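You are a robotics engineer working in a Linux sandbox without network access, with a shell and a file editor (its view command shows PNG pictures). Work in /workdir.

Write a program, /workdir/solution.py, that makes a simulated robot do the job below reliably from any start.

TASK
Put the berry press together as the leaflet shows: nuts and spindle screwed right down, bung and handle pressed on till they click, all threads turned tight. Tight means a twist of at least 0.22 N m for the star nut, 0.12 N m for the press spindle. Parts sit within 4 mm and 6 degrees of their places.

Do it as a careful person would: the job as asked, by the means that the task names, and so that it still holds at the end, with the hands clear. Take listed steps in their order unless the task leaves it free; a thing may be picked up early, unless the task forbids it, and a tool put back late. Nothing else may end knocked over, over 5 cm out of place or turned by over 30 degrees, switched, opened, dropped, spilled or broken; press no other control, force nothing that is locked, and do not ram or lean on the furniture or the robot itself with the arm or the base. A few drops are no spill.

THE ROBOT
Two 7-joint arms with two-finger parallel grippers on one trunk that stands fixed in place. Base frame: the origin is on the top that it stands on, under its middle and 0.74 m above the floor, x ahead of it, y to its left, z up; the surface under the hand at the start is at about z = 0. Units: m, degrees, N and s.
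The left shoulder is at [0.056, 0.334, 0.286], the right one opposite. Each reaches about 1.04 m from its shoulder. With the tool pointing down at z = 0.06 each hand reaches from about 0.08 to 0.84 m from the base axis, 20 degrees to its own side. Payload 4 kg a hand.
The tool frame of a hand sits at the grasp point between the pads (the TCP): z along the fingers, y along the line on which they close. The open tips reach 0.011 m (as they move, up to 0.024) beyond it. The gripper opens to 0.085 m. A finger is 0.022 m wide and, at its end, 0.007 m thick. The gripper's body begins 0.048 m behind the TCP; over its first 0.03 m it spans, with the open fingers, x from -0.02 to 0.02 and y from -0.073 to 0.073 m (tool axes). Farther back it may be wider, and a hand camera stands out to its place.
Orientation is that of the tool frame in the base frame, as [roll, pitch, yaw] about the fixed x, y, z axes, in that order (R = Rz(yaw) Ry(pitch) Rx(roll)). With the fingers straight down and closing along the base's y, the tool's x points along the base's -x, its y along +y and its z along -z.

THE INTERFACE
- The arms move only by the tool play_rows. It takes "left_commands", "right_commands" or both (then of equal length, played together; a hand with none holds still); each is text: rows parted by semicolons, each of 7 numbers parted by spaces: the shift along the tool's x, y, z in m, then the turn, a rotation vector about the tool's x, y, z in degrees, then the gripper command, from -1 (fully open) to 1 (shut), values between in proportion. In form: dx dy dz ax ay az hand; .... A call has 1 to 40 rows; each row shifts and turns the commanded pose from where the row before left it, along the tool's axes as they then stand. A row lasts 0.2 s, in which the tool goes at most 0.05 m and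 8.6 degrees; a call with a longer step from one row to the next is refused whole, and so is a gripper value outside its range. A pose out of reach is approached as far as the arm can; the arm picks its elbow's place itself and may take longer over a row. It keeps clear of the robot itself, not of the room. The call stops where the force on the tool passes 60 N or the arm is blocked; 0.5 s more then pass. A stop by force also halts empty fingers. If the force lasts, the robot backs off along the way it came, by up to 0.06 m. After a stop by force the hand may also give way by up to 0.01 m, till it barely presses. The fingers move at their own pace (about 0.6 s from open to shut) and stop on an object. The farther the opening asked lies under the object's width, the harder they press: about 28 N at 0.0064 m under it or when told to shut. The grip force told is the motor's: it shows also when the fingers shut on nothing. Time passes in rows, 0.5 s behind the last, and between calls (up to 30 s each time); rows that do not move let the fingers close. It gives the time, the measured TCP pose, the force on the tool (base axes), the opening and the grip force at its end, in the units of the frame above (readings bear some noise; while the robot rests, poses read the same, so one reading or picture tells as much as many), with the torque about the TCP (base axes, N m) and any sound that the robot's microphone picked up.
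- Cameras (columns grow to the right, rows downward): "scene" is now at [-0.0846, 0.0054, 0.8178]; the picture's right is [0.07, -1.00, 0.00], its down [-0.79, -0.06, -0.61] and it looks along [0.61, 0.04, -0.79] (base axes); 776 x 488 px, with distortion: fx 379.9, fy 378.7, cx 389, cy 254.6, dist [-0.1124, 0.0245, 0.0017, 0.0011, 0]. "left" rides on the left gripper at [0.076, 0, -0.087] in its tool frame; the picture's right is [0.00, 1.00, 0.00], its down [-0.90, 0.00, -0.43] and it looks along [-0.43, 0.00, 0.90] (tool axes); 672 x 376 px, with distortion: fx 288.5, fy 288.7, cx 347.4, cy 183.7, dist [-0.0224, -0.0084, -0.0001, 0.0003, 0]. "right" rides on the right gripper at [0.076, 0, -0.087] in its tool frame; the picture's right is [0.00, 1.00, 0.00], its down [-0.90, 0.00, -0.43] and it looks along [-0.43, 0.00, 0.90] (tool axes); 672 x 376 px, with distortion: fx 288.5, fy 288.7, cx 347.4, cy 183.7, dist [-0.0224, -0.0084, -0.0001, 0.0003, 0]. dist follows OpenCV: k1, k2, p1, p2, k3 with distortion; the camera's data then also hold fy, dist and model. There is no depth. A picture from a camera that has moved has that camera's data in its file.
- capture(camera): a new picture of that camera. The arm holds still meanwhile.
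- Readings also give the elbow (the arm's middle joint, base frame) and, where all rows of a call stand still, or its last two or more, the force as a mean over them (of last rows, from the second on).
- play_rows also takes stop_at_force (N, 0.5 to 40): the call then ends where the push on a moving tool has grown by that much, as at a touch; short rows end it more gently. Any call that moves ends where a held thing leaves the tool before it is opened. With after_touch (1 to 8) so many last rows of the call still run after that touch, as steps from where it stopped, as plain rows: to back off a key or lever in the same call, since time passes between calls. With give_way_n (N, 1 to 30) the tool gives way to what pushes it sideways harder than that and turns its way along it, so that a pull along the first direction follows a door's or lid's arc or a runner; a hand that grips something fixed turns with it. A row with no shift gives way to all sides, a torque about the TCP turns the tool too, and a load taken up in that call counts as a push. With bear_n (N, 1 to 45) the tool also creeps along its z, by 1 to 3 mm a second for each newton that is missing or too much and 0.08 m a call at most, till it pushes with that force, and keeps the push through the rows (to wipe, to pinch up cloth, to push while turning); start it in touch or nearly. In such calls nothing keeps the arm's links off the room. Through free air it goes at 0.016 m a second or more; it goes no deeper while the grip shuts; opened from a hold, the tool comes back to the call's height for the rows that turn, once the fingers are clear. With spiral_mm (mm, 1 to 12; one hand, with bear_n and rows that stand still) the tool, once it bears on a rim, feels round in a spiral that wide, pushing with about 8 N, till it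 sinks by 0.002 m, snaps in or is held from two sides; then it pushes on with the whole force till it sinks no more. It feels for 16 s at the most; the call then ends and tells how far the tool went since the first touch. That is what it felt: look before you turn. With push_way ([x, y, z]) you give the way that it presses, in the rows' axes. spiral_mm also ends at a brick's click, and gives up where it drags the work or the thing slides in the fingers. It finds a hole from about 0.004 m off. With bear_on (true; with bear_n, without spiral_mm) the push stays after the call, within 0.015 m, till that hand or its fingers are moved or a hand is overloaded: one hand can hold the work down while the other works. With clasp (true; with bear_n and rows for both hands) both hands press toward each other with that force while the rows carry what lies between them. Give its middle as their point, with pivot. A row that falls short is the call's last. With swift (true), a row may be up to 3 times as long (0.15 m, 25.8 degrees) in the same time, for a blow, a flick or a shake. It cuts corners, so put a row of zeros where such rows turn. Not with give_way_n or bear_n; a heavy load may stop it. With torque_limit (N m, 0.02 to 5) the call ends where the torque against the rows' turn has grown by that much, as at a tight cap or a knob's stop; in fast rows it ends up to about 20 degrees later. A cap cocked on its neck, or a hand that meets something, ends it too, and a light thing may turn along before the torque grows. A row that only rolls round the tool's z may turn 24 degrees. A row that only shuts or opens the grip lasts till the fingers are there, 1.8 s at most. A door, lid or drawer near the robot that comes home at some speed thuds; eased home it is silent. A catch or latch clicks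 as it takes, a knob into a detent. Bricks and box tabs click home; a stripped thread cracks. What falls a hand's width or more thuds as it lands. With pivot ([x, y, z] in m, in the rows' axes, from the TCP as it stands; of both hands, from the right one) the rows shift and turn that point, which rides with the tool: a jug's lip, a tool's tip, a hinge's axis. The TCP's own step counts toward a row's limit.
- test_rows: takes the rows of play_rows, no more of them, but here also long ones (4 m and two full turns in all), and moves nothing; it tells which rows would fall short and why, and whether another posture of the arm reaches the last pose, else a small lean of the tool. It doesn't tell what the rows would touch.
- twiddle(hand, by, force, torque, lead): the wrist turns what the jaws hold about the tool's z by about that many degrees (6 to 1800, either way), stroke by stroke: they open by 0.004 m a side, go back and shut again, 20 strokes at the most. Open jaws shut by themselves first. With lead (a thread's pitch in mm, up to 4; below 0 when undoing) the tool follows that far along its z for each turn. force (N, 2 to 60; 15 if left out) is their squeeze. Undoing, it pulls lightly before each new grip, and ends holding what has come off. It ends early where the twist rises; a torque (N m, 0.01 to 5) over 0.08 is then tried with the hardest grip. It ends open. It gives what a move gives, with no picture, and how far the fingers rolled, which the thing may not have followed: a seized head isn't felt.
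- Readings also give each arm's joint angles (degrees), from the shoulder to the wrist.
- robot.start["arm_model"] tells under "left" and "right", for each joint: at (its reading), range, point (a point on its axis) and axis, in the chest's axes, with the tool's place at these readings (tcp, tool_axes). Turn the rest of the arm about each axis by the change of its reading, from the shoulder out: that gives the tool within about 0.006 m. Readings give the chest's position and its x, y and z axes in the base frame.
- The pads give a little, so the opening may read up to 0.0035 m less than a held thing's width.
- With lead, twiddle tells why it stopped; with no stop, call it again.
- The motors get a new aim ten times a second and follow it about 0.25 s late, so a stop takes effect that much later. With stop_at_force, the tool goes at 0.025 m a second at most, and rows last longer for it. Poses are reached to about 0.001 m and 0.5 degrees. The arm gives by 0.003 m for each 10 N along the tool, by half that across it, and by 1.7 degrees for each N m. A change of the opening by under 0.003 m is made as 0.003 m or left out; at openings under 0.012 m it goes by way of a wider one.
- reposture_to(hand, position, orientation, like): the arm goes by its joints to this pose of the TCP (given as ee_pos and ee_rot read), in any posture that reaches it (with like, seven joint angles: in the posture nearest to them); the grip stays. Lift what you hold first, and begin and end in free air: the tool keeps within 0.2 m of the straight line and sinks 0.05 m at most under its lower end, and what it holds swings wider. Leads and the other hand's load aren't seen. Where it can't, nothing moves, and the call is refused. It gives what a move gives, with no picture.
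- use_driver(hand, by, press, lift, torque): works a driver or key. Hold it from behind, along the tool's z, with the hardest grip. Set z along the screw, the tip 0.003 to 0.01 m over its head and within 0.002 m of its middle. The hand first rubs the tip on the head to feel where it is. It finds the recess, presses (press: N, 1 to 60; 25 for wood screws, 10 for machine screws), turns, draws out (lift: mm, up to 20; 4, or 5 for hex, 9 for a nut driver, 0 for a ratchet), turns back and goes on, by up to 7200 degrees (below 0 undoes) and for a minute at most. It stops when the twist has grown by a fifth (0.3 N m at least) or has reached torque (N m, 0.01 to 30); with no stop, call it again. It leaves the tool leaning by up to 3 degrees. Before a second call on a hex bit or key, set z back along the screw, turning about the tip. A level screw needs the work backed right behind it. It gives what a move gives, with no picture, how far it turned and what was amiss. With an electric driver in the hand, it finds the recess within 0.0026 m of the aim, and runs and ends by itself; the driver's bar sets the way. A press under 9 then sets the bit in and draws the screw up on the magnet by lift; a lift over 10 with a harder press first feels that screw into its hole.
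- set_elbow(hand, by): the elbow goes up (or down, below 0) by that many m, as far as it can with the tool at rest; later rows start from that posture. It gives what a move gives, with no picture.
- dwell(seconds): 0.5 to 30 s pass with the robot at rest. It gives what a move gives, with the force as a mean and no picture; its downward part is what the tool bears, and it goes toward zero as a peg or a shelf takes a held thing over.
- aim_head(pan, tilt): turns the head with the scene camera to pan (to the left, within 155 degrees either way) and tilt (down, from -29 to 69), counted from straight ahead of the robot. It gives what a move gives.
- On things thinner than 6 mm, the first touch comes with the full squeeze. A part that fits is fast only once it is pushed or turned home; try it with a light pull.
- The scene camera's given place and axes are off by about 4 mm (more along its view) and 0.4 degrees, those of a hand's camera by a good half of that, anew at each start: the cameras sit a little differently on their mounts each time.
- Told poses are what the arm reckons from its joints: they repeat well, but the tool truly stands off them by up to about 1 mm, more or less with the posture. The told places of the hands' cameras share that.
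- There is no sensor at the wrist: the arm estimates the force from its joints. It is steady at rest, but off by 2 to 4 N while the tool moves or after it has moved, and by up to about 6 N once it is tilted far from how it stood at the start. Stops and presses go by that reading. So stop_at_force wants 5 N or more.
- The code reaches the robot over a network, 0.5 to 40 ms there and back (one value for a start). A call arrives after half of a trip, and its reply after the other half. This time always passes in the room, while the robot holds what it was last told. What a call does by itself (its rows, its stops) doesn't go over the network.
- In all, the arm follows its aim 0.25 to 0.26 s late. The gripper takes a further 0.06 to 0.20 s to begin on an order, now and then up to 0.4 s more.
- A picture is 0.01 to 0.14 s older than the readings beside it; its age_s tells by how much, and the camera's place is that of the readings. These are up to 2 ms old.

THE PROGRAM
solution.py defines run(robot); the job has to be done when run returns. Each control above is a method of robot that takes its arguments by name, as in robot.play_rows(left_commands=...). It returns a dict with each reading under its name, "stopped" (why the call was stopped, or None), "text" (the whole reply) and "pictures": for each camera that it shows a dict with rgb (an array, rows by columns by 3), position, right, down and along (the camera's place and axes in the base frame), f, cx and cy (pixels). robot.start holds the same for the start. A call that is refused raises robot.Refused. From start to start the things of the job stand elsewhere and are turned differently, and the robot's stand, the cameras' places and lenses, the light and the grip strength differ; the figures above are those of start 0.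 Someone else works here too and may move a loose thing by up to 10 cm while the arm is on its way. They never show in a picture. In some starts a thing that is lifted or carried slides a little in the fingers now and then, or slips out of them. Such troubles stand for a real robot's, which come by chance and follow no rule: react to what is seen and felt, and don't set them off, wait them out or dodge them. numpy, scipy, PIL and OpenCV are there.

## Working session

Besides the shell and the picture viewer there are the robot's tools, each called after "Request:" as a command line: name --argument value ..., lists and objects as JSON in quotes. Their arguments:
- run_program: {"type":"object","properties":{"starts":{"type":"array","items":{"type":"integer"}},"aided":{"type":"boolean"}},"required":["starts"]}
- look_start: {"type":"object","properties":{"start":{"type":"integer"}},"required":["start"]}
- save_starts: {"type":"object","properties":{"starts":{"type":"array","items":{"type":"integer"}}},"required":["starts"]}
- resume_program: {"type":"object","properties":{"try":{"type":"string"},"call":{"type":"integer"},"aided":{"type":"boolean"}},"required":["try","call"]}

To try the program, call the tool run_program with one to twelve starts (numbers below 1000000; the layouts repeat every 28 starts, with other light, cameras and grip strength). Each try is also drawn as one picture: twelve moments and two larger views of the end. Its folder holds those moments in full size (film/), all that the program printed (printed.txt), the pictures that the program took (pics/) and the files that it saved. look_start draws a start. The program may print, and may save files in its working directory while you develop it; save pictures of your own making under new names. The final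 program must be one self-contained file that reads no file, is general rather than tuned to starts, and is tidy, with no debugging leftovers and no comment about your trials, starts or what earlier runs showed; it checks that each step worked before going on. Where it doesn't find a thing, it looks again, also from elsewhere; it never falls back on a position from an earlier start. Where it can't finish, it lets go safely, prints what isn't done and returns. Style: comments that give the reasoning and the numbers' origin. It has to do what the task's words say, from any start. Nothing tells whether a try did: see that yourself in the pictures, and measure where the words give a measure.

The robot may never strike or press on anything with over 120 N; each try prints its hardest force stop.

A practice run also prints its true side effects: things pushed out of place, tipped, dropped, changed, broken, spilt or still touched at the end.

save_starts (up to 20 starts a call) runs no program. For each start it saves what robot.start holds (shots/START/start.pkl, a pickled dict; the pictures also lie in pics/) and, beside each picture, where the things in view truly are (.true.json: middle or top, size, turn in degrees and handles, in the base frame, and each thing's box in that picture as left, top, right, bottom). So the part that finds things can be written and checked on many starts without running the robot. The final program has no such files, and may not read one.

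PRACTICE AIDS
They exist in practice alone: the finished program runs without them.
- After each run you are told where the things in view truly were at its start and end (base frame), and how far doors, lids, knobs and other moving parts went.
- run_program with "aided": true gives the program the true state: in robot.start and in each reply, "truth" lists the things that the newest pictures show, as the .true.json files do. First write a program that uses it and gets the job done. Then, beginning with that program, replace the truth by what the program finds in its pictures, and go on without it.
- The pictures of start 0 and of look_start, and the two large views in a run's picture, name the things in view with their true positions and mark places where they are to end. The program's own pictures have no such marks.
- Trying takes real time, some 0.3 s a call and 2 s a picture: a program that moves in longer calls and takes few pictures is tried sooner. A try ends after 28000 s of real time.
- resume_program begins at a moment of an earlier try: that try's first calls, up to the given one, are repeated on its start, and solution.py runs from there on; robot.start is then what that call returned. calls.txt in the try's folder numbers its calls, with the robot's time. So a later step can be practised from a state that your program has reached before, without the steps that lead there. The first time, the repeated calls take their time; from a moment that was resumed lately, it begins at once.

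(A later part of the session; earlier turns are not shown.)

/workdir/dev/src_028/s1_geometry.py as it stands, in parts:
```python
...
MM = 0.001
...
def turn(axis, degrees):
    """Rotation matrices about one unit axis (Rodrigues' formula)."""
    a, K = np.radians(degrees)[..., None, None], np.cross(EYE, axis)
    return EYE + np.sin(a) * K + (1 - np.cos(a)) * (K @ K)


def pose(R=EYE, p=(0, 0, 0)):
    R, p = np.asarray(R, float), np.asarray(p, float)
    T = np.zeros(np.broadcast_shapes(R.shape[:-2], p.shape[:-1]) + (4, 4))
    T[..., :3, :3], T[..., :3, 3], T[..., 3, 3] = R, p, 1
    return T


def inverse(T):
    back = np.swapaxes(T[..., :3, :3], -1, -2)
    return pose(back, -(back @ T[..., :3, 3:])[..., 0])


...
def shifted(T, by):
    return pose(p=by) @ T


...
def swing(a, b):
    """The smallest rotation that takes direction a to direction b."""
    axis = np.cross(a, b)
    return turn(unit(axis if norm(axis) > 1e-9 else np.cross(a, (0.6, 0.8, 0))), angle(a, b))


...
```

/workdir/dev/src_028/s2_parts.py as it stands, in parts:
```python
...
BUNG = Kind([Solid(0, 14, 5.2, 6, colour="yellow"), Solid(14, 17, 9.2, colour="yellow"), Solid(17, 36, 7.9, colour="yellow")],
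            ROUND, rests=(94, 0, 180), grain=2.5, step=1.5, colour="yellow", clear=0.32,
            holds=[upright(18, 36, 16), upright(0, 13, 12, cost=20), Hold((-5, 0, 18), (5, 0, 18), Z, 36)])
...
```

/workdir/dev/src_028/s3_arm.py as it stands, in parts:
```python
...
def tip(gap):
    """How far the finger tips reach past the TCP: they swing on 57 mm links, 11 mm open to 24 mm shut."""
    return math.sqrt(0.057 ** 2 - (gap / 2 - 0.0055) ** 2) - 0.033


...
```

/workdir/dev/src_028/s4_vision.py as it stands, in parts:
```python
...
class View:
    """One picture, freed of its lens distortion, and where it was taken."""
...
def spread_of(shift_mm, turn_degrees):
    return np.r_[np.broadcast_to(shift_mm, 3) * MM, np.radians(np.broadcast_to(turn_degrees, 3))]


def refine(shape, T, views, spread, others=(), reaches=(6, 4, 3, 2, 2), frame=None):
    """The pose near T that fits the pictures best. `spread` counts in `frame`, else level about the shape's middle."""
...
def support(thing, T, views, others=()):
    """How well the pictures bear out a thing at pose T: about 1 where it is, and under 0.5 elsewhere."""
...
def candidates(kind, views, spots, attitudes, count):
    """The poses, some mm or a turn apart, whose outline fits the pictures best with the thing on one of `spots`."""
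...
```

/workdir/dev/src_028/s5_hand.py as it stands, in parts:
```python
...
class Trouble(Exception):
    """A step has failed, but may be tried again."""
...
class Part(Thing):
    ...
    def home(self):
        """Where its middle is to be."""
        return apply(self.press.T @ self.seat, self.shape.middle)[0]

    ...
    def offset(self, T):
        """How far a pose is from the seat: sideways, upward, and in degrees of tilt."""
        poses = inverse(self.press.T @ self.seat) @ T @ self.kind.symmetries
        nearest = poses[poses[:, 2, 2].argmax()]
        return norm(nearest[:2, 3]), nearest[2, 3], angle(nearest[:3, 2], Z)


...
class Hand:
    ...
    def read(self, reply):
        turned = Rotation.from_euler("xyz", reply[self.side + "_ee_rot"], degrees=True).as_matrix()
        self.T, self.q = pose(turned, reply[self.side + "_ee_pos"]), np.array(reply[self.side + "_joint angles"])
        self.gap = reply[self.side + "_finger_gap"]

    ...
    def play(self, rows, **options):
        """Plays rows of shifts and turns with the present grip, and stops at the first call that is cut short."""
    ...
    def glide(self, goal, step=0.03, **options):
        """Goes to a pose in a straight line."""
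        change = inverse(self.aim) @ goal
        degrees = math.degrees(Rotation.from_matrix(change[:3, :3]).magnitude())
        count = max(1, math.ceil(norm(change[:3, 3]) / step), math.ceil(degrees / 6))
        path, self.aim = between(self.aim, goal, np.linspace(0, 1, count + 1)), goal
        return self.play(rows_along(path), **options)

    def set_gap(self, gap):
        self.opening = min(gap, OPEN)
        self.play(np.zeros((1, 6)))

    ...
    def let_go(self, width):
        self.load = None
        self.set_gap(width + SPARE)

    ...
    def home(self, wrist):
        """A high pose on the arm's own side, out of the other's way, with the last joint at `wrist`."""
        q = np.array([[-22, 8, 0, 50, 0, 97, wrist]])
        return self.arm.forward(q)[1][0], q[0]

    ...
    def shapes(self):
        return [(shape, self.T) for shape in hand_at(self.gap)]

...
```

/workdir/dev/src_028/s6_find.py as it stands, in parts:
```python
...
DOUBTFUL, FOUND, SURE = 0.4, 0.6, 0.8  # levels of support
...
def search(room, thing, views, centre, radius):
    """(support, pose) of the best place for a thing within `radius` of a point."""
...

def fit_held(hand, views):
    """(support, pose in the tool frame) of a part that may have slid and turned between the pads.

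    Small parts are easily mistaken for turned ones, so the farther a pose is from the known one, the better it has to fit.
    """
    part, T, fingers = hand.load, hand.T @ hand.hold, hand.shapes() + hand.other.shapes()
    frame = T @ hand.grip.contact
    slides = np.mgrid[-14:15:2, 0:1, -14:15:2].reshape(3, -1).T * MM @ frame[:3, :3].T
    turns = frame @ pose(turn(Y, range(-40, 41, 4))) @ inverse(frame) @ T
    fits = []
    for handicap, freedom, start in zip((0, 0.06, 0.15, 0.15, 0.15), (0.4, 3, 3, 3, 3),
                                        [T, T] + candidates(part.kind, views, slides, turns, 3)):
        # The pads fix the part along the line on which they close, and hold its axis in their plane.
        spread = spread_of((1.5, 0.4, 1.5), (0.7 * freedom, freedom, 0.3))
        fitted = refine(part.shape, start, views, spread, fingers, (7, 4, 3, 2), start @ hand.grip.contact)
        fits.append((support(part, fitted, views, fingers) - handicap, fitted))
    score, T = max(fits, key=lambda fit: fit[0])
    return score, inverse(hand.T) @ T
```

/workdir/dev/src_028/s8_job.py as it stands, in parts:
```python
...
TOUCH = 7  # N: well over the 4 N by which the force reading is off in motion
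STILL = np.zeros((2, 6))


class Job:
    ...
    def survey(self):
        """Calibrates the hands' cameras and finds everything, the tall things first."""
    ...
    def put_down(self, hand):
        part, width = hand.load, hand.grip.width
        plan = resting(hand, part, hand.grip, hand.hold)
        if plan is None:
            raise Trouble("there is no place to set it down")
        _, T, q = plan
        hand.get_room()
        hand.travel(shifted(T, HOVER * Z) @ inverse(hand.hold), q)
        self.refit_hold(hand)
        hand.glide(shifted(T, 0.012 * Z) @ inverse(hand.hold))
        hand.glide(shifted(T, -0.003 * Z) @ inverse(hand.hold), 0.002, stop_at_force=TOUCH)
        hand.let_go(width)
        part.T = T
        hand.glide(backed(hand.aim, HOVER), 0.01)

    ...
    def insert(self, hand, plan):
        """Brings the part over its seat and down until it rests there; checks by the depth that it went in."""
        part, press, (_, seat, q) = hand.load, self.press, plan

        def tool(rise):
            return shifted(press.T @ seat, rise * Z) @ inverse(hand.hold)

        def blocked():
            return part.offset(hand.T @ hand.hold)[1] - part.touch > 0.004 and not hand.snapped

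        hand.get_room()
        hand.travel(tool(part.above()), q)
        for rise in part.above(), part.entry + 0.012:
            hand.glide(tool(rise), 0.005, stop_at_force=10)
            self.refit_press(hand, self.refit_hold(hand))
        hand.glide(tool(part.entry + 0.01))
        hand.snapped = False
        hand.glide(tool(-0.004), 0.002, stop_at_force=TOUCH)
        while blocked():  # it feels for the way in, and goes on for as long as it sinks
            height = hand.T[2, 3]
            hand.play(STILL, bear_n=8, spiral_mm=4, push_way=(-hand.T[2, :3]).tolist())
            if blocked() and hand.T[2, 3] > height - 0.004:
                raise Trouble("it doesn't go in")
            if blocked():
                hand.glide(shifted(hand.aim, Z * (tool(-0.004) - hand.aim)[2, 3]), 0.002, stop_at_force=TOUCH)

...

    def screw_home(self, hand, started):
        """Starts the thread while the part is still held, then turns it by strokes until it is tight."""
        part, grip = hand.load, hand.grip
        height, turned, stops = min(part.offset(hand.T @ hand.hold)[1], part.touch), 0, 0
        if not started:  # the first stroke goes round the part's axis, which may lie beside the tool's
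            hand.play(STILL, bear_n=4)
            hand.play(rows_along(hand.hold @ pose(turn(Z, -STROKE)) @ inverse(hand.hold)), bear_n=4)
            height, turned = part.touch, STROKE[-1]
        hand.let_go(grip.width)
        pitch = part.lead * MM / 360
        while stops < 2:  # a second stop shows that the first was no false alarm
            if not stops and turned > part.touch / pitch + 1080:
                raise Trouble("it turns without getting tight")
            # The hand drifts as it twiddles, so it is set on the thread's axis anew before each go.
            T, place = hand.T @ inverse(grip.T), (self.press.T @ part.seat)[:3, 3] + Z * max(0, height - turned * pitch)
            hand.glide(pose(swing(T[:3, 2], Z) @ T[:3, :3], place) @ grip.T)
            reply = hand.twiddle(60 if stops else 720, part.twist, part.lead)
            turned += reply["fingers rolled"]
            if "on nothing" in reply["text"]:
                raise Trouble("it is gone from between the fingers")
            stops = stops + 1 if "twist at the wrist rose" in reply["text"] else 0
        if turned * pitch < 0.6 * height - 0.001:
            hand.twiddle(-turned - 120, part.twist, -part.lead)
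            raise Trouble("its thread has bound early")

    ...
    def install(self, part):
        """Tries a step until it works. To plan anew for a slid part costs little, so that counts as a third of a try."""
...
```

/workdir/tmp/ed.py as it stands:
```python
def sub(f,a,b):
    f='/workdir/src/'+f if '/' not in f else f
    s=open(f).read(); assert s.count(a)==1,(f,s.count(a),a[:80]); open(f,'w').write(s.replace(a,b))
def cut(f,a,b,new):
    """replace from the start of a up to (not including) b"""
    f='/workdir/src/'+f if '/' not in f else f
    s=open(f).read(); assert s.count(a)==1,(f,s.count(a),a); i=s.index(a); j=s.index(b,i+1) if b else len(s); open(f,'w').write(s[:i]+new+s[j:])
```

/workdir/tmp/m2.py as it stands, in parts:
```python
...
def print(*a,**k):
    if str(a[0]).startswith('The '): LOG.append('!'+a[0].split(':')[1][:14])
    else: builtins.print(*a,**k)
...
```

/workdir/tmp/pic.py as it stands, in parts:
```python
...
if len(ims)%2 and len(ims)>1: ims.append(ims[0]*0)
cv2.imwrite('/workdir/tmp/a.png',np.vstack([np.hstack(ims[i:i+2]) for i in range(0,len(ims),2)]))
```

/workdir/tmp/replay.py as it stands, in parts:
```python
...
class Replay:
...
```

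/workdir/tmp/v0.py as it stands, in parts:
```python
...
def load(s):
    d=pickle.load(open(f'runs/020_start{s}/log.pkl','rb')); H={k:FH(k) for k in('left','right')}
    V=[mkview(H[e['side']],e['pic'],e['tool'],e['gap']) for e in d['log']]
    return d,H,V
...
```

```bash
cd /workdir && cat tmp/h0.py tmp/rv.py tmp/st.py tmp/ed.py; cat mk.sh
```

```text
exec(open('tmp/rv.py').read())
class G: pass
def cases(run):
    R=Rec(run)
    for c in pickle.load(open(f'tmp/held_{run}.pkl','rb')):
        R.mount=dict(zip(('left','right'),c['mounts'])); h=Stub(); h.T,h.gap,h.hold=c['T'],c['gap'],c['hold']; h.other=Stub(); h.other.T,h.other.gap=c['oT'],c['ogap']
        h.load=Thing(c['name'],globals()[c['kind']]); h.grip=G(); h.grip.T,h.grip.contact,h.grip.width=c['grip']; h.n=c['views']; h.views=lambda h=h:[R.view(i) for i in h.n]; h.c=c
        yield h
def terr(h,view,hold):
    T=h.T@hold; m=apply(T,h.load.shape.middle)[0]; key={'bung':'outlet bung'}.get(h.load.name,h.load.name)
    c=[t for t in view.truth if key in t['name'] and 'centre' in t]
    if not c: return np.full(4,np.nan)
    t=min(c,key=lambda t:norm(t['centre']-m)); a=angle(T[:3,2],Z)
    return np.r_[h.T[:3,:3].T@(m-t['centre'])*1e3,min(abs(a-t['tilt']),abs(180-a-t['tilt']))]
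exec(open('tmp/v0.py').read())
import re,glob
class Stub:
    def shapes(s): return [(shape,s.T) for shape in hand_at(s.gap)]
class Rec:
    def __init__(s,run):
        s.d=glob.glob(f'runs/{run}*')[0]; s.rec=pickle.load(open(s.d+'/rec.pkl','rb')); s.mount={}
        for l in open(s.d+'/log.txt'):
            m=re.search(r'mount (\w+) d \[(.*?)\] r \[(.*?)\]',l)
            if m: s.mount[m[1]]=pose(Rotation.from_rotvec(np.array(m[3].split(),float),degrees=True).as_matrix()@MOUNT[:3,:3],MOUNT[:3,3]+np.array(m[2].split(),float)*MM)
    def view(s,i):
        while not(s.rec[i][0]=='capture' and isinstance(s.rec[i][2],dict)): i-=1
        side=s.rec[i][1]['camera']; p=dict(s.rec[i][2]['pictures'][side]); p['rgb']=cv2.imdecode(p['rgb'],1)
        j=i
        while not(isinstance(s.rec[j][2],dict) and side+'_ee_pos' in s.rec[j][2]): j-=1
        r=s.rec[j][2]; h=Stub(); h.side=side; h.mount=s.mount[side]; h.gap=r[side+'_finger_gap']
        h.T=pose(Rotation.from_euler('xyz',r[side+'_ee_rot'],degrees=True).as_matrix(),r[side+'_ee_pos'])
        v=View(p,h); v.truth=s.rec[i][2].get('truth',[]); return v
def crop(view,shape,T,tag=''):
    c=view.project(apply(T,shape.middle))[0]; r=max(30,min(190,0.75*shape.size*view.K[0,0]/norm(view.T[:3,3]-apply(T,shape.middle)[0])))
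    scale,o=200/r,c-r
    im=cv2.warpAffine(view.rgb[...,::-1].copy(),np.c_[np.eye(2)*scale,-o*scale],(400,400),flags=cv2.INTER_CUBIC)
    im=(255*(im/255)**.7).astype(np.uint8)
    for u,v in (view.project(apply(T,view.edges(shape,T)[0]))-o)*scale: cv2.circle(im,(int(round(u)),int(round(v))),1,(0,255,0),-1)
    cv2.putText(im,tag,(4,16),0,.5,(0,0,255),2); return im
def tile(ims,c=4):
    ims=list(ims)
    while len(ims)%c: ims.append(ims[0]*0)
    cv2.imwrite('tmp/a.png',np.vstack([np.hstack(ims[i:i+c]) for i in range(0,len(ims),c)]))
exec(open('tmp/rv.py').read())
def room_at(R,n):
    S=pickle.load(open(R.d+'/states.pkl','rb')); s=S[max(k for k in S if k<=n)]
    room=Room(); R.mount=dict(zip(('left','right'),s['mounts']))
    for name,k,T,last in s['things']:
        t=room.press if name=='base' else Thing(name,globals()[k]); t.T=T; t.last=last
        (room.ground if name=='board' else room.things).append(t)
    room.unknown=-1; return room
def get(room,name): return [t for t in room.things if t.name==name][0]
def sub(f,a,b):
    f='/workdir/src/'+f if '/' not in f else f
    s=open(f).read(); assert s.count(a)==1,(f,s.count(a),a[:80]); open(f,'w').write(s.replace(a,b))
def cut(f,a,b,new):
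    """replace from the start of a up to (not including) b"""
    f='/workdir/src/'+f if '/' not in f else f
    s=open(f).read(); assert s.count(a)==1,(f,s.count(a),a); i=s.index(a); j=s.index(b,i+1) if b else len(s); open(f,'w').write(s[:i]+new+s[j:])
#!/bin/bash
cd /workdir; if [ "$1" = final ]; then cat src/s*.py > solution.py; else cat src/s*.py dev/hook.py > solution.py; fi
python -c "import ast;ast.parse(open('solution.py').read())"; wc -l solution.py
```

```bash
cd /workdir && cat tmp/replay.py; ls tmp/held_* tmp/h[0-9]*.py; cat tmp/h1.py | head -40; sed -n '/ATTEMPT bung/,/DONE bung/p' runs/028_start10/log.txt | cut -c1-175 | sed -n 14,48p
```

```text
# replays the survey of a recorded run with the old sources, and saves the sites' call numbers and the things' poses
import sys,pickle,glob,time
exec(''.join(open(f).read() for f in sorted(glob.glob('dev/src_025/s[1-9]*.py'))))
class End(Exception): pass
class Replay:
    class Refused(Exception): pass
    def __init__(s,run):
        s.rec=pickle.load(open(glob.glob(f'runs/{run}*')[0]+'/rec.pkl','rb')); s.i=0; s.start=s.fat(s.rec[0][2])
    def fat(s,r):
        r=dict(r)
        if r.get('pictures'): r['pictures']={k:{**p,'rgb':cv2.imdecode(p['rgb'],1)} for k,p in r['pictures'].items()}
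        return r
    def __getattr__(s,name):
        def call(**k):
            s.i+=1; n,a,r=s.rec[s.i]
            if n!=name: raise End(f'{s.i} {n} {name}')
            if isinstance(r,str): raise s.Refused(r)
            return s.fat(r)
        return call
for run in sys.argv[1:]:
    rb=Replay(run); job=Job(rb); SITES=[]
    _i=View.__init__
    def init(v,*a): _i(v,*a); v.n=rb.i
    View.__init__=init
    _s=Job.site
    def site(j,c,r,n):
        x=_s(j,c,r,n); SITES.append(([v.n for v in x[0]],c,r))
        if len(SITES)>4: raise End('sites')
        return x
    Job.site=site
    try: job.survey()
    except End as e: print(run,'ended',e)
    View.__init__=_i; Job.site=_s
    K={v:k for k,v in globals().items() if isinstance(v,Kind)}
    pickle.dump(dict(sites=SITES,things=[(t.name,K[t.kind],t.T) for t in job.room.ground[1:]+job.room.things],mounts=[h.mount for h in job.hands]),open(f'tmp/sv_{run}.pkl','wb'))
    print(run,SITES,flush=True)
tmp/h0.py
tmp/held_026_start12.pkl
tmp/held_026_start21.pkl
tmp/held_026_start24.pkl
tmp/held_026_start26.pkl
tmp/held_026_start3.pkl
[   220 # 96 c  96]   held bung 0.58  vs grip d [-0.6 -0.1  1.6] r [ -0.  -11.8   0.1] mid [253.2  74.9 171.4] tilt 43 err [-1.8 -0.1 -1.6]
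[   230 #104 c  96]   HELD2 bung 1.04 vs grip d [ 0.2 -0.1  0.9] r [ -0.  -11.8   0.1] mid [253.8  75.7 171.7] tilt 43 err [-1.2  0.7 -1.3]
[   235 #107 c  96]   closed right 16.7 of 16
[   243 #113 c  96]   held bung 0.85  vs grip d [-0.1 -0.1 -0.1] r [0.1 0.3 0. ] mid [253.5  76.  171.3] tilt 44 err [-0.5  1.  -1.7]
[   250 #118 c  97]   held bung 0.77  vs grip d [-0.2 -0.1 -0.1] r [0.2 0.8 0. ] mid [518.9  21.7 213.6] tilt 0 err [ 0.9 -2.3 -2.4]
[   250 #118 c  97]   press 1.14 d [-0.   0.3  0. ] r [-0.  -0.  -0.1] at [566.1  83.1  -0.9]
[   257 #121 c  97]   held bung 0.77  vs grip d [-0.2 -0.1 -0.1] r [0.3 1.2 0. ] mid [519.1  22.9  72. ] tilt 1 err [ 1.1 -1.1 -2. ]
[   257 #121 c  97]   press 0.83 d [0.6 0.4 0.2] r [ 0. -0.  0.] at [566.7  83.5  -0.7]
[   260 #123 c  97]     play_rows {'stop_at_force': 7} ['stopped in row 9 (right hand): the force on the '] p [519.   22.9  86.6] F [0.6 0.4 1.3] gap 16.7
[   278 #124 c  97]     play_rows {'bear_n': 8, 'spiral_mm': 4} [] p [519.9  20.3  84.5] F [4.  0.2 8.6] gap 16.3
[   278 #124 c  97]   inserted off 2.7 3.4 0.7 cost 46
[   278 #124 c  97]   press_home
[   279 #125 c  97]     play_rows {'bear_n': 15} [] p [519.8  20.9  84.2] F [ 2.6  0.  13.2] gap 16.3
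[   287 #130 c  97]     play_rows {'bear_n': 15} [] p [517.4  21.5  66.7] F [-1.4 -1.7 10.3] gap 0.0
[   288 #131 c  97]     play_rows {'bear_n': 24} [] p [517.5  21.6  66.6] F [-5.1 -4.7 21.6] gap 0.0
[   288 #132 c  97]     play_rows {'bear_n': 32} [] p [517.6  21.7  66.6] F [-8.4 -7.4 31.7] gap 0.0
[   289 #133 c  97]     play_rows {'bear_n': 39} [] p [517.6  21.7  66.6] F [-9.2 -8.8 37.9] gap 0.0
[   290 #134 c  97]     play_rows {'bear_n': 45} [] p [517.6  21.7  66.6] F [-11.3 -10.5  44.5] gap 0.0
[   291 #135 c  97] TROUBLE in press_home : it doesn't click
[   300 #138 c  97] ATTEMPT bung
[   300 #138 c  98]   pick bung ('right', 16, array([ 0. ,  0. , 46.9]), array([ 0.,  0., -1.]), 'lean', 0)
[   304 #142 c  98]   search bung r0.04 n1 -> 0.00 
[   304 #142 c  98] TROUBLE in confirm : it doesn't lie as it was seen before
[   308 #143 c  98] ATTEMPT bung
[   308 #143 c  98]   locate
[   329 #154 c  99]   seated bung n3 0.07 off 0.3 0.5 0.1 mid [519.7  22.   45.8] tilt 0 err [ 76.7 -14.   35.8]
[   345 #163 c 100]   search bung r0.16 n3 -> 1.17 mid [443.1  36.2   8.3] tilt 94 err [ 0.1  0.2 -1.7]
[   345 #163 c 114]   pick bung ('right', 12, array([-18.,   0.,  -0.]), array([1., 0., 0.]), 'lean', 4)
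[   370 #169 c 114]   search bung r0.01 n1 -> 1.60 mid [443.6  36.4   8.2] tilt 94 err [ 0.6  0.4 -1.8]
[   370 #169 c 114]   confirm bung 1.60 d [0.4 0.2 0.1] r [ 0.   0.2 -0.4] mid [443.5  36.4   8.4] tilt 94 err [ 0.5  0.4 -1.6]
[   376 #172 c 114]   closed right 11.6 of 12
[   380 #175 c 114]   held bung 1.17  vs grip d [-0.1  0.  -0.1] r [0.  0.3 0. ] mid [443.8  36.2  67.6] tilt 95 err [ 0.8  0.2 -1.4]
[   380 #175 c 117]   pass_over
[   388 #179 c 117]   held bung 1.10  vs grip d [-0.1  0.  -0.1] r [-0.   0.8 -0. ] mid [414.2 -12.  212.6] tilt 66 err [ 2.2 -0.  -0.4]
[   394 #185 c 117]   HELD2 bung 1.13 vs grip d [ 2.1  0.4 -2.4] r [-0.   0.8 -0.1] mid [411.2 -13.1 213.3] tilt 66 err [-0.8 -0.1  0.3]cat: tmp/h1.py: No such file or directory
```

```bash
cd /workdir && for d in runs/028_start{11,13,14,4,9} runs/027_start{7,15,5,8}; do echo == $d; sed -n '/ATTEMPT bung/,/DONE bung/p' $d/log.txt | grep -E "inserted|bear_n|stop_at|heard|TROUBLE in press|seated" | sed -e 's/play_rows//' -e "s/stopped in row//" | cut -c19-165 | tail -22 | awk '{$1=$1};1' | head -16; done
```

```text
== runs/028_start11
] inserted off 0.3 -0.0 0.2 cost 29
] {'bear_n': 15} [] p [538.7 -11.2 79.9] F [-1.7 -2.2 12.2] gap 16.7
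] {'stop_at_force': 7} [' 8 (right hand): the force on the '] p [539.2 -12. 92.4] F [ 1.7 -0.1 1.9] gap 0.0
] {'bear_n': 15} [] p [540.4 -11.8 92.2] F [ 1.2 -1.9 10.8] gap 0.0
] {'bear_n': 24} [] p [541.4 -11.8 91.9] F [-1.5 -4.6 21.7] gap 0.0
] {'bear_n': 32} [] p [541.8 -11.7 91.7] F [-2.9 -6.3 29.4] gap 0.0
] {'bear_n': 39} [] p [542.3 -11.5 91. ] F [-5.5 -8.1 37.3] gap 0.0
] {'bear_n': 45} [] p [542.7 -11.4 90.7] F [-6.3 -9.2 43. ] gap 0.0
] TROUBLE in press_home : it doesn't click
] {'bear_n': 15} [] p [537.7 -11.6 72.9] F [-1.6 -3.2 10.6] gap 16.4
] {'stop_at_force': 7} [' 8 (right hand): the force on the '] p [538.6 -11.6 92.9] F [ 0.7 -2.3 1.9] gap 0.0
] {'bear_n': 15} [] p [540. -11.5 92.4] F [-0.9 -3.3 13.6] gap 0.0
] {'bear_n': 24} [] p [541. -11.9 91.8] F [-2.5 -4.1 20.9] gap 0.0
] {'bear_n': 32} [] p [541.4 -11.7 91.4] F [-4.9 -6. 30.3] gap 0.0
] {'bear_n': 39} [] p [541.5 -11.6 91.6] F [-7.5 -8. 38.4] gap 0.0
] {'bear_n': 45} [] p [541.9 -11.7 91.3] F [-7.6 -8.9 42.7] gap 0.0
== runs/028_start13
] {'stop_at_force': 7} [' 8 (left hand): the force on the t'] p [382.2 62.5 25.5] F [0. 1.1 1.6] gap 16.4
] {'stop_at_force': 7} [' 11 (right hand): the force on the'] p [ 544.5 -116.9 82.3] F [ 2.4 -0.6 0.3] gap 15.9
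] inserted off 0.3 0.7 0.1 cost 35
] {'bear_n': 15} [] p [ 544.9 -116.6 79.5] F [-2.5 -2.4 12.2] gap 15.9
] {'stop_at_force': 7} [' 8 (right hand): the force on the '] p [ 545.2 -116.6 92.5] F [ 1. -0.6 2.4] gap 0.0
] {'bear_n': 15} [] p [ 546.6 -116.2 92.2] F [-0.8 -0.9 11.1] gap 0.0
] {'bear_n': 24} [] p [ 547. -116. 91.9] F [-2.9 -2.1 20.9] gap 0.0
] {'bear_n': 32} [] p [ 547.3 -115.8 91.6] F [-5.2 -2.8 30.8] gap 0.0
] {'bear_n': 39} [] p [ 547.5 -115.7 91.4] F [-7.3 -3.8 37.3] gap 0.0
] {'bear_n': 45} [] p [ 548.1 -115.9 90.9] F [-9. -4.6 45. ] gap 0.0
] TROUBLE in press_home : it doesn't click
] {'bear_n': 15} [] p [ 542.5 -116. 73.3] F [ 0.1 0.1 11.1] gap 15.9
] {'stop_at_force': 7} [' 8 (right hand): the force on the '] p [ 544.8 -116.6 92.2] F [0.4 0.7 1.8] gap 0.0
] {'bear_n': 15} [] p [ 545.7 -116.1 91.5] F [-0.8 1.1 10.8] gap 0.0
] {'bear_n': 24} [] p [ 546.7 -115.2 90.8] F [-2.4 0.2 21.1] gap 0.0
] {'bear_n': 32} ['heard: snap'] p [ 545.3 -116.4 86.8] F [-7.2 -2.5 27.6] gap 0.0
== runs/028_start14
] {'stop_at_force': 7} [' 8 (left hand): the force on the t'] p [459.2 208.5 27.8] F [0.3 0.6 2.1] gap 36.0
] {'stop_at_force': 7} [' 10 (right hand): the force on the'] p [490.6 124.6 83.1] F [-0.3 -0.5 4.2] gap 16.4
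] inserted off 0.7 2.7 0.2 cost 48
] {'bear_n': 15} [] p [490.5 124.5 79.4] F [-2.2 -1.9 5.5] gap 16.4
] {'stop_at_force': 7} [' 11 (right hand): the force on the'] p [490.6 125.4 93.2] F [ 0.3 0.3 -1.2] gap 0.0
] {'bear_n': 15} [] p [490.9 126.4 93.1] F [-1.5 -1.3 11.3] gap 0.0
] {'bear_n': 24} [] p [491.1 127. 92.7] F [-3.7 -3.5 21.1] gap 0.0
] {'bear_n': 32} [] p [491.4 127.3 92.3] F [-5.7 -5.5 29.3] gap 0.0
] {'bear_n': 39} [] p [490.9 128.7 91.4] F [-7.6 -6. 36.1] gap 0.0
] {'bear_n': 45} [] p [489.3 131.3 89.3] F [-10.2 -4.5 41.7] gap 0.0
] {} ['heard: snap'] p [492.5 129.4 87.5] F [-1.8 -1.7 32.5] gap 0.0
] seated bung n1 1.37 off 0.1 -0.1 0.2 mid [490.8 124.9 45. ] tilt 0 err [-0.2 0.9 -1. ]
== runs/028_start4
] {'stop_at_force': 7} [' 12 (right hand): the force on the'] p [430. -45.5 74. ] F [1.8 0.8 1.4] gap 15.9
] inserted off 1.5 -0.7 0.0 cost 44
] {'bear_n': 15} [] p [429.8 -45.3 73. ] F [-0.6 -1.6 12.1] gap 15.9
] {'stop_at_force': 7} [' 8 (right hand): the force on the '] p [427.9 -43.2 92.6] F [1.6 0.6 1.8] gap 0.0
] {'bear_n': 15} [] p [428.6 -41.7 92. ] F [-0.6 0.6 11.8] gap 0.0
] {'bear_n': 24} [] p [429.3 -41.1 91. ] F [-2.3 -0.8 22. ] gap 0.0
] {'bear_n': 32} ['heard: snap'] p [428. -42.2 87.4] F [-4.9 -1.3 24.8] gap 0.0
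] seated bung n1 1.67 off 0.3 -0.3 0.1 mid [428.5 -44. 44.5] tilt 0 err [-0.5 -0. -1.5]
== runs/028_start9
] {'stop_at_force': 7} [' 11 (right hand): the force on the'] p [589.2 87.9 80. ] F [-0.8 -1. 2.8] gap 16.0
] inserted off 0.1 3.6 0.4 cost 152
] {'bear_n': 15} [] p [589.2 88.3 76. ] F [-2.1 -1.9 5.7] gap 16.0
] {'stop_at_force': 7} [' 9 (right hand): the force on the '] p [598.1 95. 94.5] F [-0.5 -0.1 0.7] gap 0.0
] {'bear_n': 15} [] p [598.5 95.3 94.4] F [-3.6 -3.1 12.1] gap 0.0
] {'bear_n': 24} [] p [599.5 95.4 94.1] F [-5.7 -5.5 21.3] gap 0.0
] {'bear_n': 32} [] p [601. 95.9 93.3] F [-4.6 -5.1 28. ] gap 0.0
] {'bear_n': 39} [] p [603.9 98. 91.3] F [-0.5 -4.2 33.1] gap 0.0
] {'bear_n': 45} [] p [604.3 98.2 91. ] F [-3.3 -5.7 40.7] gap 0.0
] {} ['heard: snap'] p [601.2 97.2 87.9] F [-4.1 -3.5 33.1] gap 0.0
] seated bung n1 1.58 off 0.2 -0.0 0.3 mid [597.1 95.6 45.6] tilt 0 err [ 1.1 0.6 -0.4]
== runs/027_start7
] {'stop_at_force': 7} [' 14 (right hand): the force on the'] p [534.9 69.8 78.1] F [ 0.7 0.8 -0.9] gap 16.8
] inserted off 0.4 -2.1 0.2 cost 48
] {'bear_n': 15} [] p [535.4 69.9 76.6] F [-3. -2.8 12.6] gap 16.8
] {'bear_n': 23} ['heard: snap'] p [535.4 69.9 72.5] F [-5.2 -3.9 15.4] gap 16.4
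] seated bung n1 1.53 off 0.1 0.2 0.2 mid [534.2 70.5 44.6] tilt 0 err [ 0.2 1.5 -1.4]
== runs/027_start15
] {'stop_at_force': 7} [' 13 (right hand): the force on the'] p [570.1 63.2 80.8] F [ 0.5 -1.1 0.7] gap 16.3
] inserted off 0.3 -0.1 0.2 cost 58
] {'bear_n': 15} [] p [570.5 63.9 79. ] F [-1.7 -3.4 11. ] gap 16.3
] {'bear_n': 23} ['heard: snap'] p [571. 65.3 73.6] F [-1.4 -2.1 14. ] gap 16.3
] seated bung n1 1.52 off 0.5 -0.5 0.1 mid [570.4 64.1 44.6] tilt 0 err [ 0.4 0.1 -1.4]
== runs/027_start5
] {'stop_at_force': 7} [' 12 (right hand): the force on the'] p [511.7 22.8 80.1] F [ 2.5 0.4 -0.8] gap 16.4
] inserted off 0.6 -0.6 0.1 cost 41
] {'bear_n': 15} [] p [511.5 22.9 77.7] F [-0.1 -2.1 9.9] gap 16.4
] {'bear_n': 23} ['heard: snap'] p [511.7 23.3 72.3] F [-2.6 -3.1 14.2] gap 16.4
] seated bung n1 1.62 off 0.3 0.1 0.2 mid [511.7 23.4 45.4] tilt 0 err [ 0.7 0.4 -0.6]
== runs/027_start8
] {'stop_at_force': 7} [' 11 (right hand): the force on the'] p [546.2 62.9 82.2] F [-0.5 0.3 0.3] gap 16.3
] inserted off 0.1 1.2 0.3 cost 32
] {'bear_n': 15} [] p [546.3 62.9 80.5] F [-4.9 -3.5 10.6] gap 16.3
] {'bear_n': 23} [] p [546.5 63.1 78.6] F [-7.7 -5.6 18.7] gap 16.3
] {'bear_n': 31} ['heard: snap'] p [547.4 62.2 74.4] F [-9. -7.2 23.9] gap 16.3
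] seated bung n1 1.54 off 0.1 0.0 0.1 mid [547.3 62.2 44.8] tilt 0 err [ 0.3 0.2 -1.2]
```

```bash
cd /workdir && python - <<'E'
import re,glob
for name in ('bung','handle','star nut','spindle','basket','drain plate','ram','sleeve','yoke'):
    out=[]
    for d in sorted(glob.glob('runs/02[5-8]_start*')):
        try: L=open(d+'/log.txt').read().splitlines()
        except: continue
        cur=None
        for i,l in enumerate(L):
            if 'ATTEMPT' in l: cur=l.split('ATTEMPT ')[1]
            if cur==name and 'inserted off' in l:
                h=float(l.split('inserted off')[1].split()[1])
                z=lambda l: float(re.search(r' p \[(.*?)\]',l)[1].split()[2])
                try: z0=z(L[i-1])
                except: continue
                nx=[x for x in L[i+1:i+4] if 'bear_n' in x]
                out.append(f"{h:.1f}"+(f">{h+z(nx[0])-z0:.1f}" if nx else '')+('s' if 'spiral' in L[i-1] else ''))
    print(name,' '.join(out))
E
```

```text
bung 1.9>-3.2 1.6>-1.7 0.5>-2.8 0.7>-2.4 -1.8>-3.2 3.1>-1.0 0.2>-2.9 -0.8>-1.6 0.1>-0.9 1.5>-0.8 -0.1>-1.9 2.2>-1.0 -0.6>-3.0 -2.1>-3.6 1.2>-0.5 -2.8>-3.5s 3.4>3.1s -2.0>-3.9 -0.0>-1.0 0.7>-2.1 2.7>-1.0 -0.7>-1.7 3.6>-0.4
handle -2.1>-2.4 -2.3>-2.6 -0.2>-0.7 -2.2>-2.4 -2.1>-2.4 -1.0>-2.8 1.1>0.3 -2.8>-3.1 -2.0>-2.3 0.0>-2.9 -2.0>-2.4 -1.4>-1.7 -3.1>-3.4 -1.9>-2.3 -2.4>-2.7 -2.0>-2.2 -2.4>-2.8 -2.2>-2.4 -3.2>-3.4
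star nut -0.5>-0.6 1.5>-0.2 -0.0>0.0 -1.1>-1.1 -0.2>-0.2 -0.7>-0.7 0.1>0.1 -1.8>-1.8 -0.8>-0.8 0.3>0.3 0.5>0.4 0.3>0.3 2.4>2.0 -1.7>-1.7 -0.7>-0.7 -1.6>-1.7 -0.1>-0.1 2.1>2.1 1.3>1.2 1.8>1.7 0.9>0.8 -3.8>-3.8 -0.4>-0.4 0.1>-0.0 3.3>3.3 -0.7>-0.7 -0.1>-0.1 -0.4>-0.4 -1.2>-1.2 -1.4>-1.4 -0.8>-0.8 -0.1>-0.1 1.2>1.3 0.8>0.8 -0.8>-0.8 -0.4>-0.5 0.7>0.7 -0.3>-0.3 -0.6>-0.6 -0.5>-0.5 -0.1>-0.1 -1.2>-1.2
spindle 0.3>0.3 0.9>0.9 -0.1>-0.1 -0.7>-0.7 0.5>0.5 0.2>0.2 1.5>1.5 -0.1>-0.1 -0.5>-0.5s 0.4>0.4 -0.8>-0.8 2.7>2.7 0.1>0.1 -0.8>-0.8 2.4>2.4 0.0>0.0 0.0>0.0 -0.8>-0.8 -0.0>0.0
basket -1.7 -1.0 -1.3
drain plate -0.4 -0.8 0.5 0.4 0.2 0.0 0.0 0.6 0.4 -0.3 -0.2 -0.0 1.7 0.0 -0.1 -0.7 -0.4 -0.4 0.3
ram 0.2 -0.1 1.4 -0.9 0.0 0.5 1.3 0.3 0.7 0.4 0.8 0.3 -0.6 1.3 0.4 -0.2 2.2 -0.6 0.3 1.7 0.2 -0.1
sleeve -0.9 1.0 -0.7 -0.9 -1.1 -1.0 -0.4 0.3 -0.8 -1.7s -0.8s -1.0 -0.5 -0.2 -2.2 2.8 1.7 -0.2 -0.6 -1.3 -0.3 -0.4 -0.3 -0.4 -1.0 -1.0 -1.3s -0.2 -1.0 -0.4 -0.9
yoke -0.3s 1.0s 0.1s -0.3s 0.7 0.0 -0.2s 0.4s -0.4s 1.7s -0.8s -0.6s 0.3 -0.0s 3.9 1.1s -0.1s -1.1s 0.3s 0.1s
```

```bash
cd /workdir && python - <<'E'
import sys; sys.path.insert(0,'/workdir/tmp')
from ed import *
sub('s5_hand.py','''    def set_gap(self, gap):
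''','''    def push(self, force, **options):
        """Bears straight down with that force."""
        self.play(np.zeros((2, 6)), bear_n=force, push_way=(-self.T[2, :3]).tolist(), **options)

    def set_gap(self, gap):
''')
sub('s8_job.py','''STILL = np.zeros((2, 6))
''','')
sub('s8_job.py','''        def blocked():
            return part.offset(hand.T @ hand.hold)[1] - part.touch > 0.004 and not hand.snapped
''','''        def blocked():
            # A stop by force leaves the hand up to 4 mm short. That is too coarse for the push fits, whose rims are low.
            if part.snaps:
                hand.push(15)
            return part.offset(hand.T @ hand.hold)[1] - part.touch > (0.0012 if part.snaps else 0.004) and not hand.snapped
''')
cut('s8_job.py','''            hand.play(STILL, bear_n=8, spiral_mm=4''','''    def screw_home''','''            hand.push(8, spiral_mm=4)
            if not blocked():
                break
            if hand.T[2, 3] > height - 0.004:
                raise Trouble("it doesn't go in")
            hand.glide(shifted(hand.aim, Z * (tool(-0.004) - hand.aim)[2, 3]), 0.002, stop_at_force=TOUCH)

    def press_home(self, hand):
        """Pushes ever harder until the part snaps in. Push fits take up to 30 N, and the arm falls 5 N short."""
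        part = hand.load

        def push():
            for force in 23, 31, 39, 45:
                if not hand.snapped:
                    hand.push(force)

        # From about 20 N on a part slides between the pads. The bung's collar stops that; else the shut tips push on top.
        if part.kind is BUNG:
            push()
        if not hand.snapped:
            top = part.home() + Z * (part.shape.high[2] / 2 + tip(0))
            top = pose(swing(hand.T[:3, 2], -Z) @ hand.T[:3, :3], top)
            hand.let_go(hand.grip.width)
            hand.glide(shifted(top, Z * (part.entry + 0.006)), 0.005)
            hand.set_gap(0)
            hand.glide(shifted(top, -0.004 * Z), 0.002, stop_at_force=TOUCH)
            push()
            hand.glide(shifted(hand.aim, 0.005 * Z))
        part.clicked = hand.snapped
        if not part.clicked:
            raise Trouble("it doesn't click")

''')
sub('s8_job.py','''            hand.play(STILL, bear_n=4)
''','''            hand.push(4)
''')
sub('s8_job.py','''        hand.glide(shifted(T, 0.012 * Z) @ inverse(hand.hold))
        hand.glide(shifted(T, -0.003 * Z) @ inverse(hand.hold), 0.002, stop_at_force=TOUCH)
''','''        hand.glide(shifted(T, -0.003 * Z) @ inverse(hand.hold), 0.002, stop_at_force=TOUCH)
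''')
cut('s6_find.py','def fit_held(hand, views):',None,'''def fit_held(hand, views, reach=14):
    """(support, pose in the tool frame) of a part that may have turned between the pads, and slid by `reach` mm.

    Small parts are easily mistaken for turned ones, so the farther a pose is from the known one, the better it has to fit.
    """
    part, T, fingers = hand.load, hand.T @ hand.hold, hand.shapes() + hand.other.shapes()
    frame = T @ hand.grip.contact
    slides = np.mgrid[-reach:reach + 1:2, 0:1, -reach:reach + 1:2].reshape(3, -1).T * MM @ frame[:3, :3].T
    turns = frame @ pose(turn(Y, range(-40, 41, 4))) @ inverse(frame) @ T
    fits = []
    for handicap, freedom, start in zip((0, 0.06, 0.15, 0.15, 0.15), (0.4, 3, 3, 3, 3),
                                        [T, T] + candidates(part.kind, views, slides, turns, 3)):
        # The pads fix the part along the line on which they close, and hold its axis in their plane.
        spread = spread_of((1.5, 0.4, 1.5), (0.7 * freedom, freedom, 0.3))
        fitted = refine(part.shape, start, views, spread, fingers, (7, 4, 3, 2), start @ hand.grip.contact)
        fits.append((support(part, fitted, views, fingers) - handicap, inverse(hand.T) @ fitted))
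    if reach < 40 and max(score for score, _ in fits) < FOUND:  # it may have slid by a pad's whole length
        score, hold = fit_held(hand, views, 40)
        fits.append((score - 0.1, hold))
    return max(fits, key=lambda fit: fit[0])
''')
E
cat > tmp/replay2.py <<'E'
# replays a recorded run with the sources of that run and saves the cases of fit_held
import sys,pickle,glob,time
ver=sys.argv[1][:3]
exec(''.join(open(f).read() for f in sorted(glob.glob(f'dev/src_{ver}/s[1-9]*.py'))))
src=open('tmp/replay.py').read(); exec(src[src.index('class End'):src.index('for run in')])
run=sys.argv[1]; rb=Replay(run); job=Job(rb); C=[]
_i=View.__init__
def init(v,*a): _i(v,*a); v.n=rb.i
View.__init__=init
K={v:k for k,v in globals().items() if isinstance(v,Kind)}
_f=fit_held
def fit_held(h,views):
    C.append(dict(mounts=[x.mount for x in job.hands],T=h.T,gap=h.gap,hold=h.hold,oT=h.other.T,ogap=h.other.gap,name=h.load.name,kind=K[h.load.kind],grip=(h.grip.T,h.grip.contact,h.grip.width),views=[v.n for v in views]))
    return _f(h,views)
try:
    job.survey()
    while job.todo: job.install(job.todo[0]); del job.todo[0]
except End as e: print('ended',e)
pickle.dump(C,open(f'tmp/held_{run}.pkl','wb')); print(run,len(C))
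E
export OMP_NUM_THREADS=1 OPENBLAS_NUM_THREADS=1; (python tmp/replay2.py 028_start10 | tail -2 &  python tmp/replay2.py 028_start11 | tail -2; wait)
```

```text
The star nut: it has slid in the fingers.
028_start11 6
The spindle: it has slid in the fingers.
028_start10 19
```

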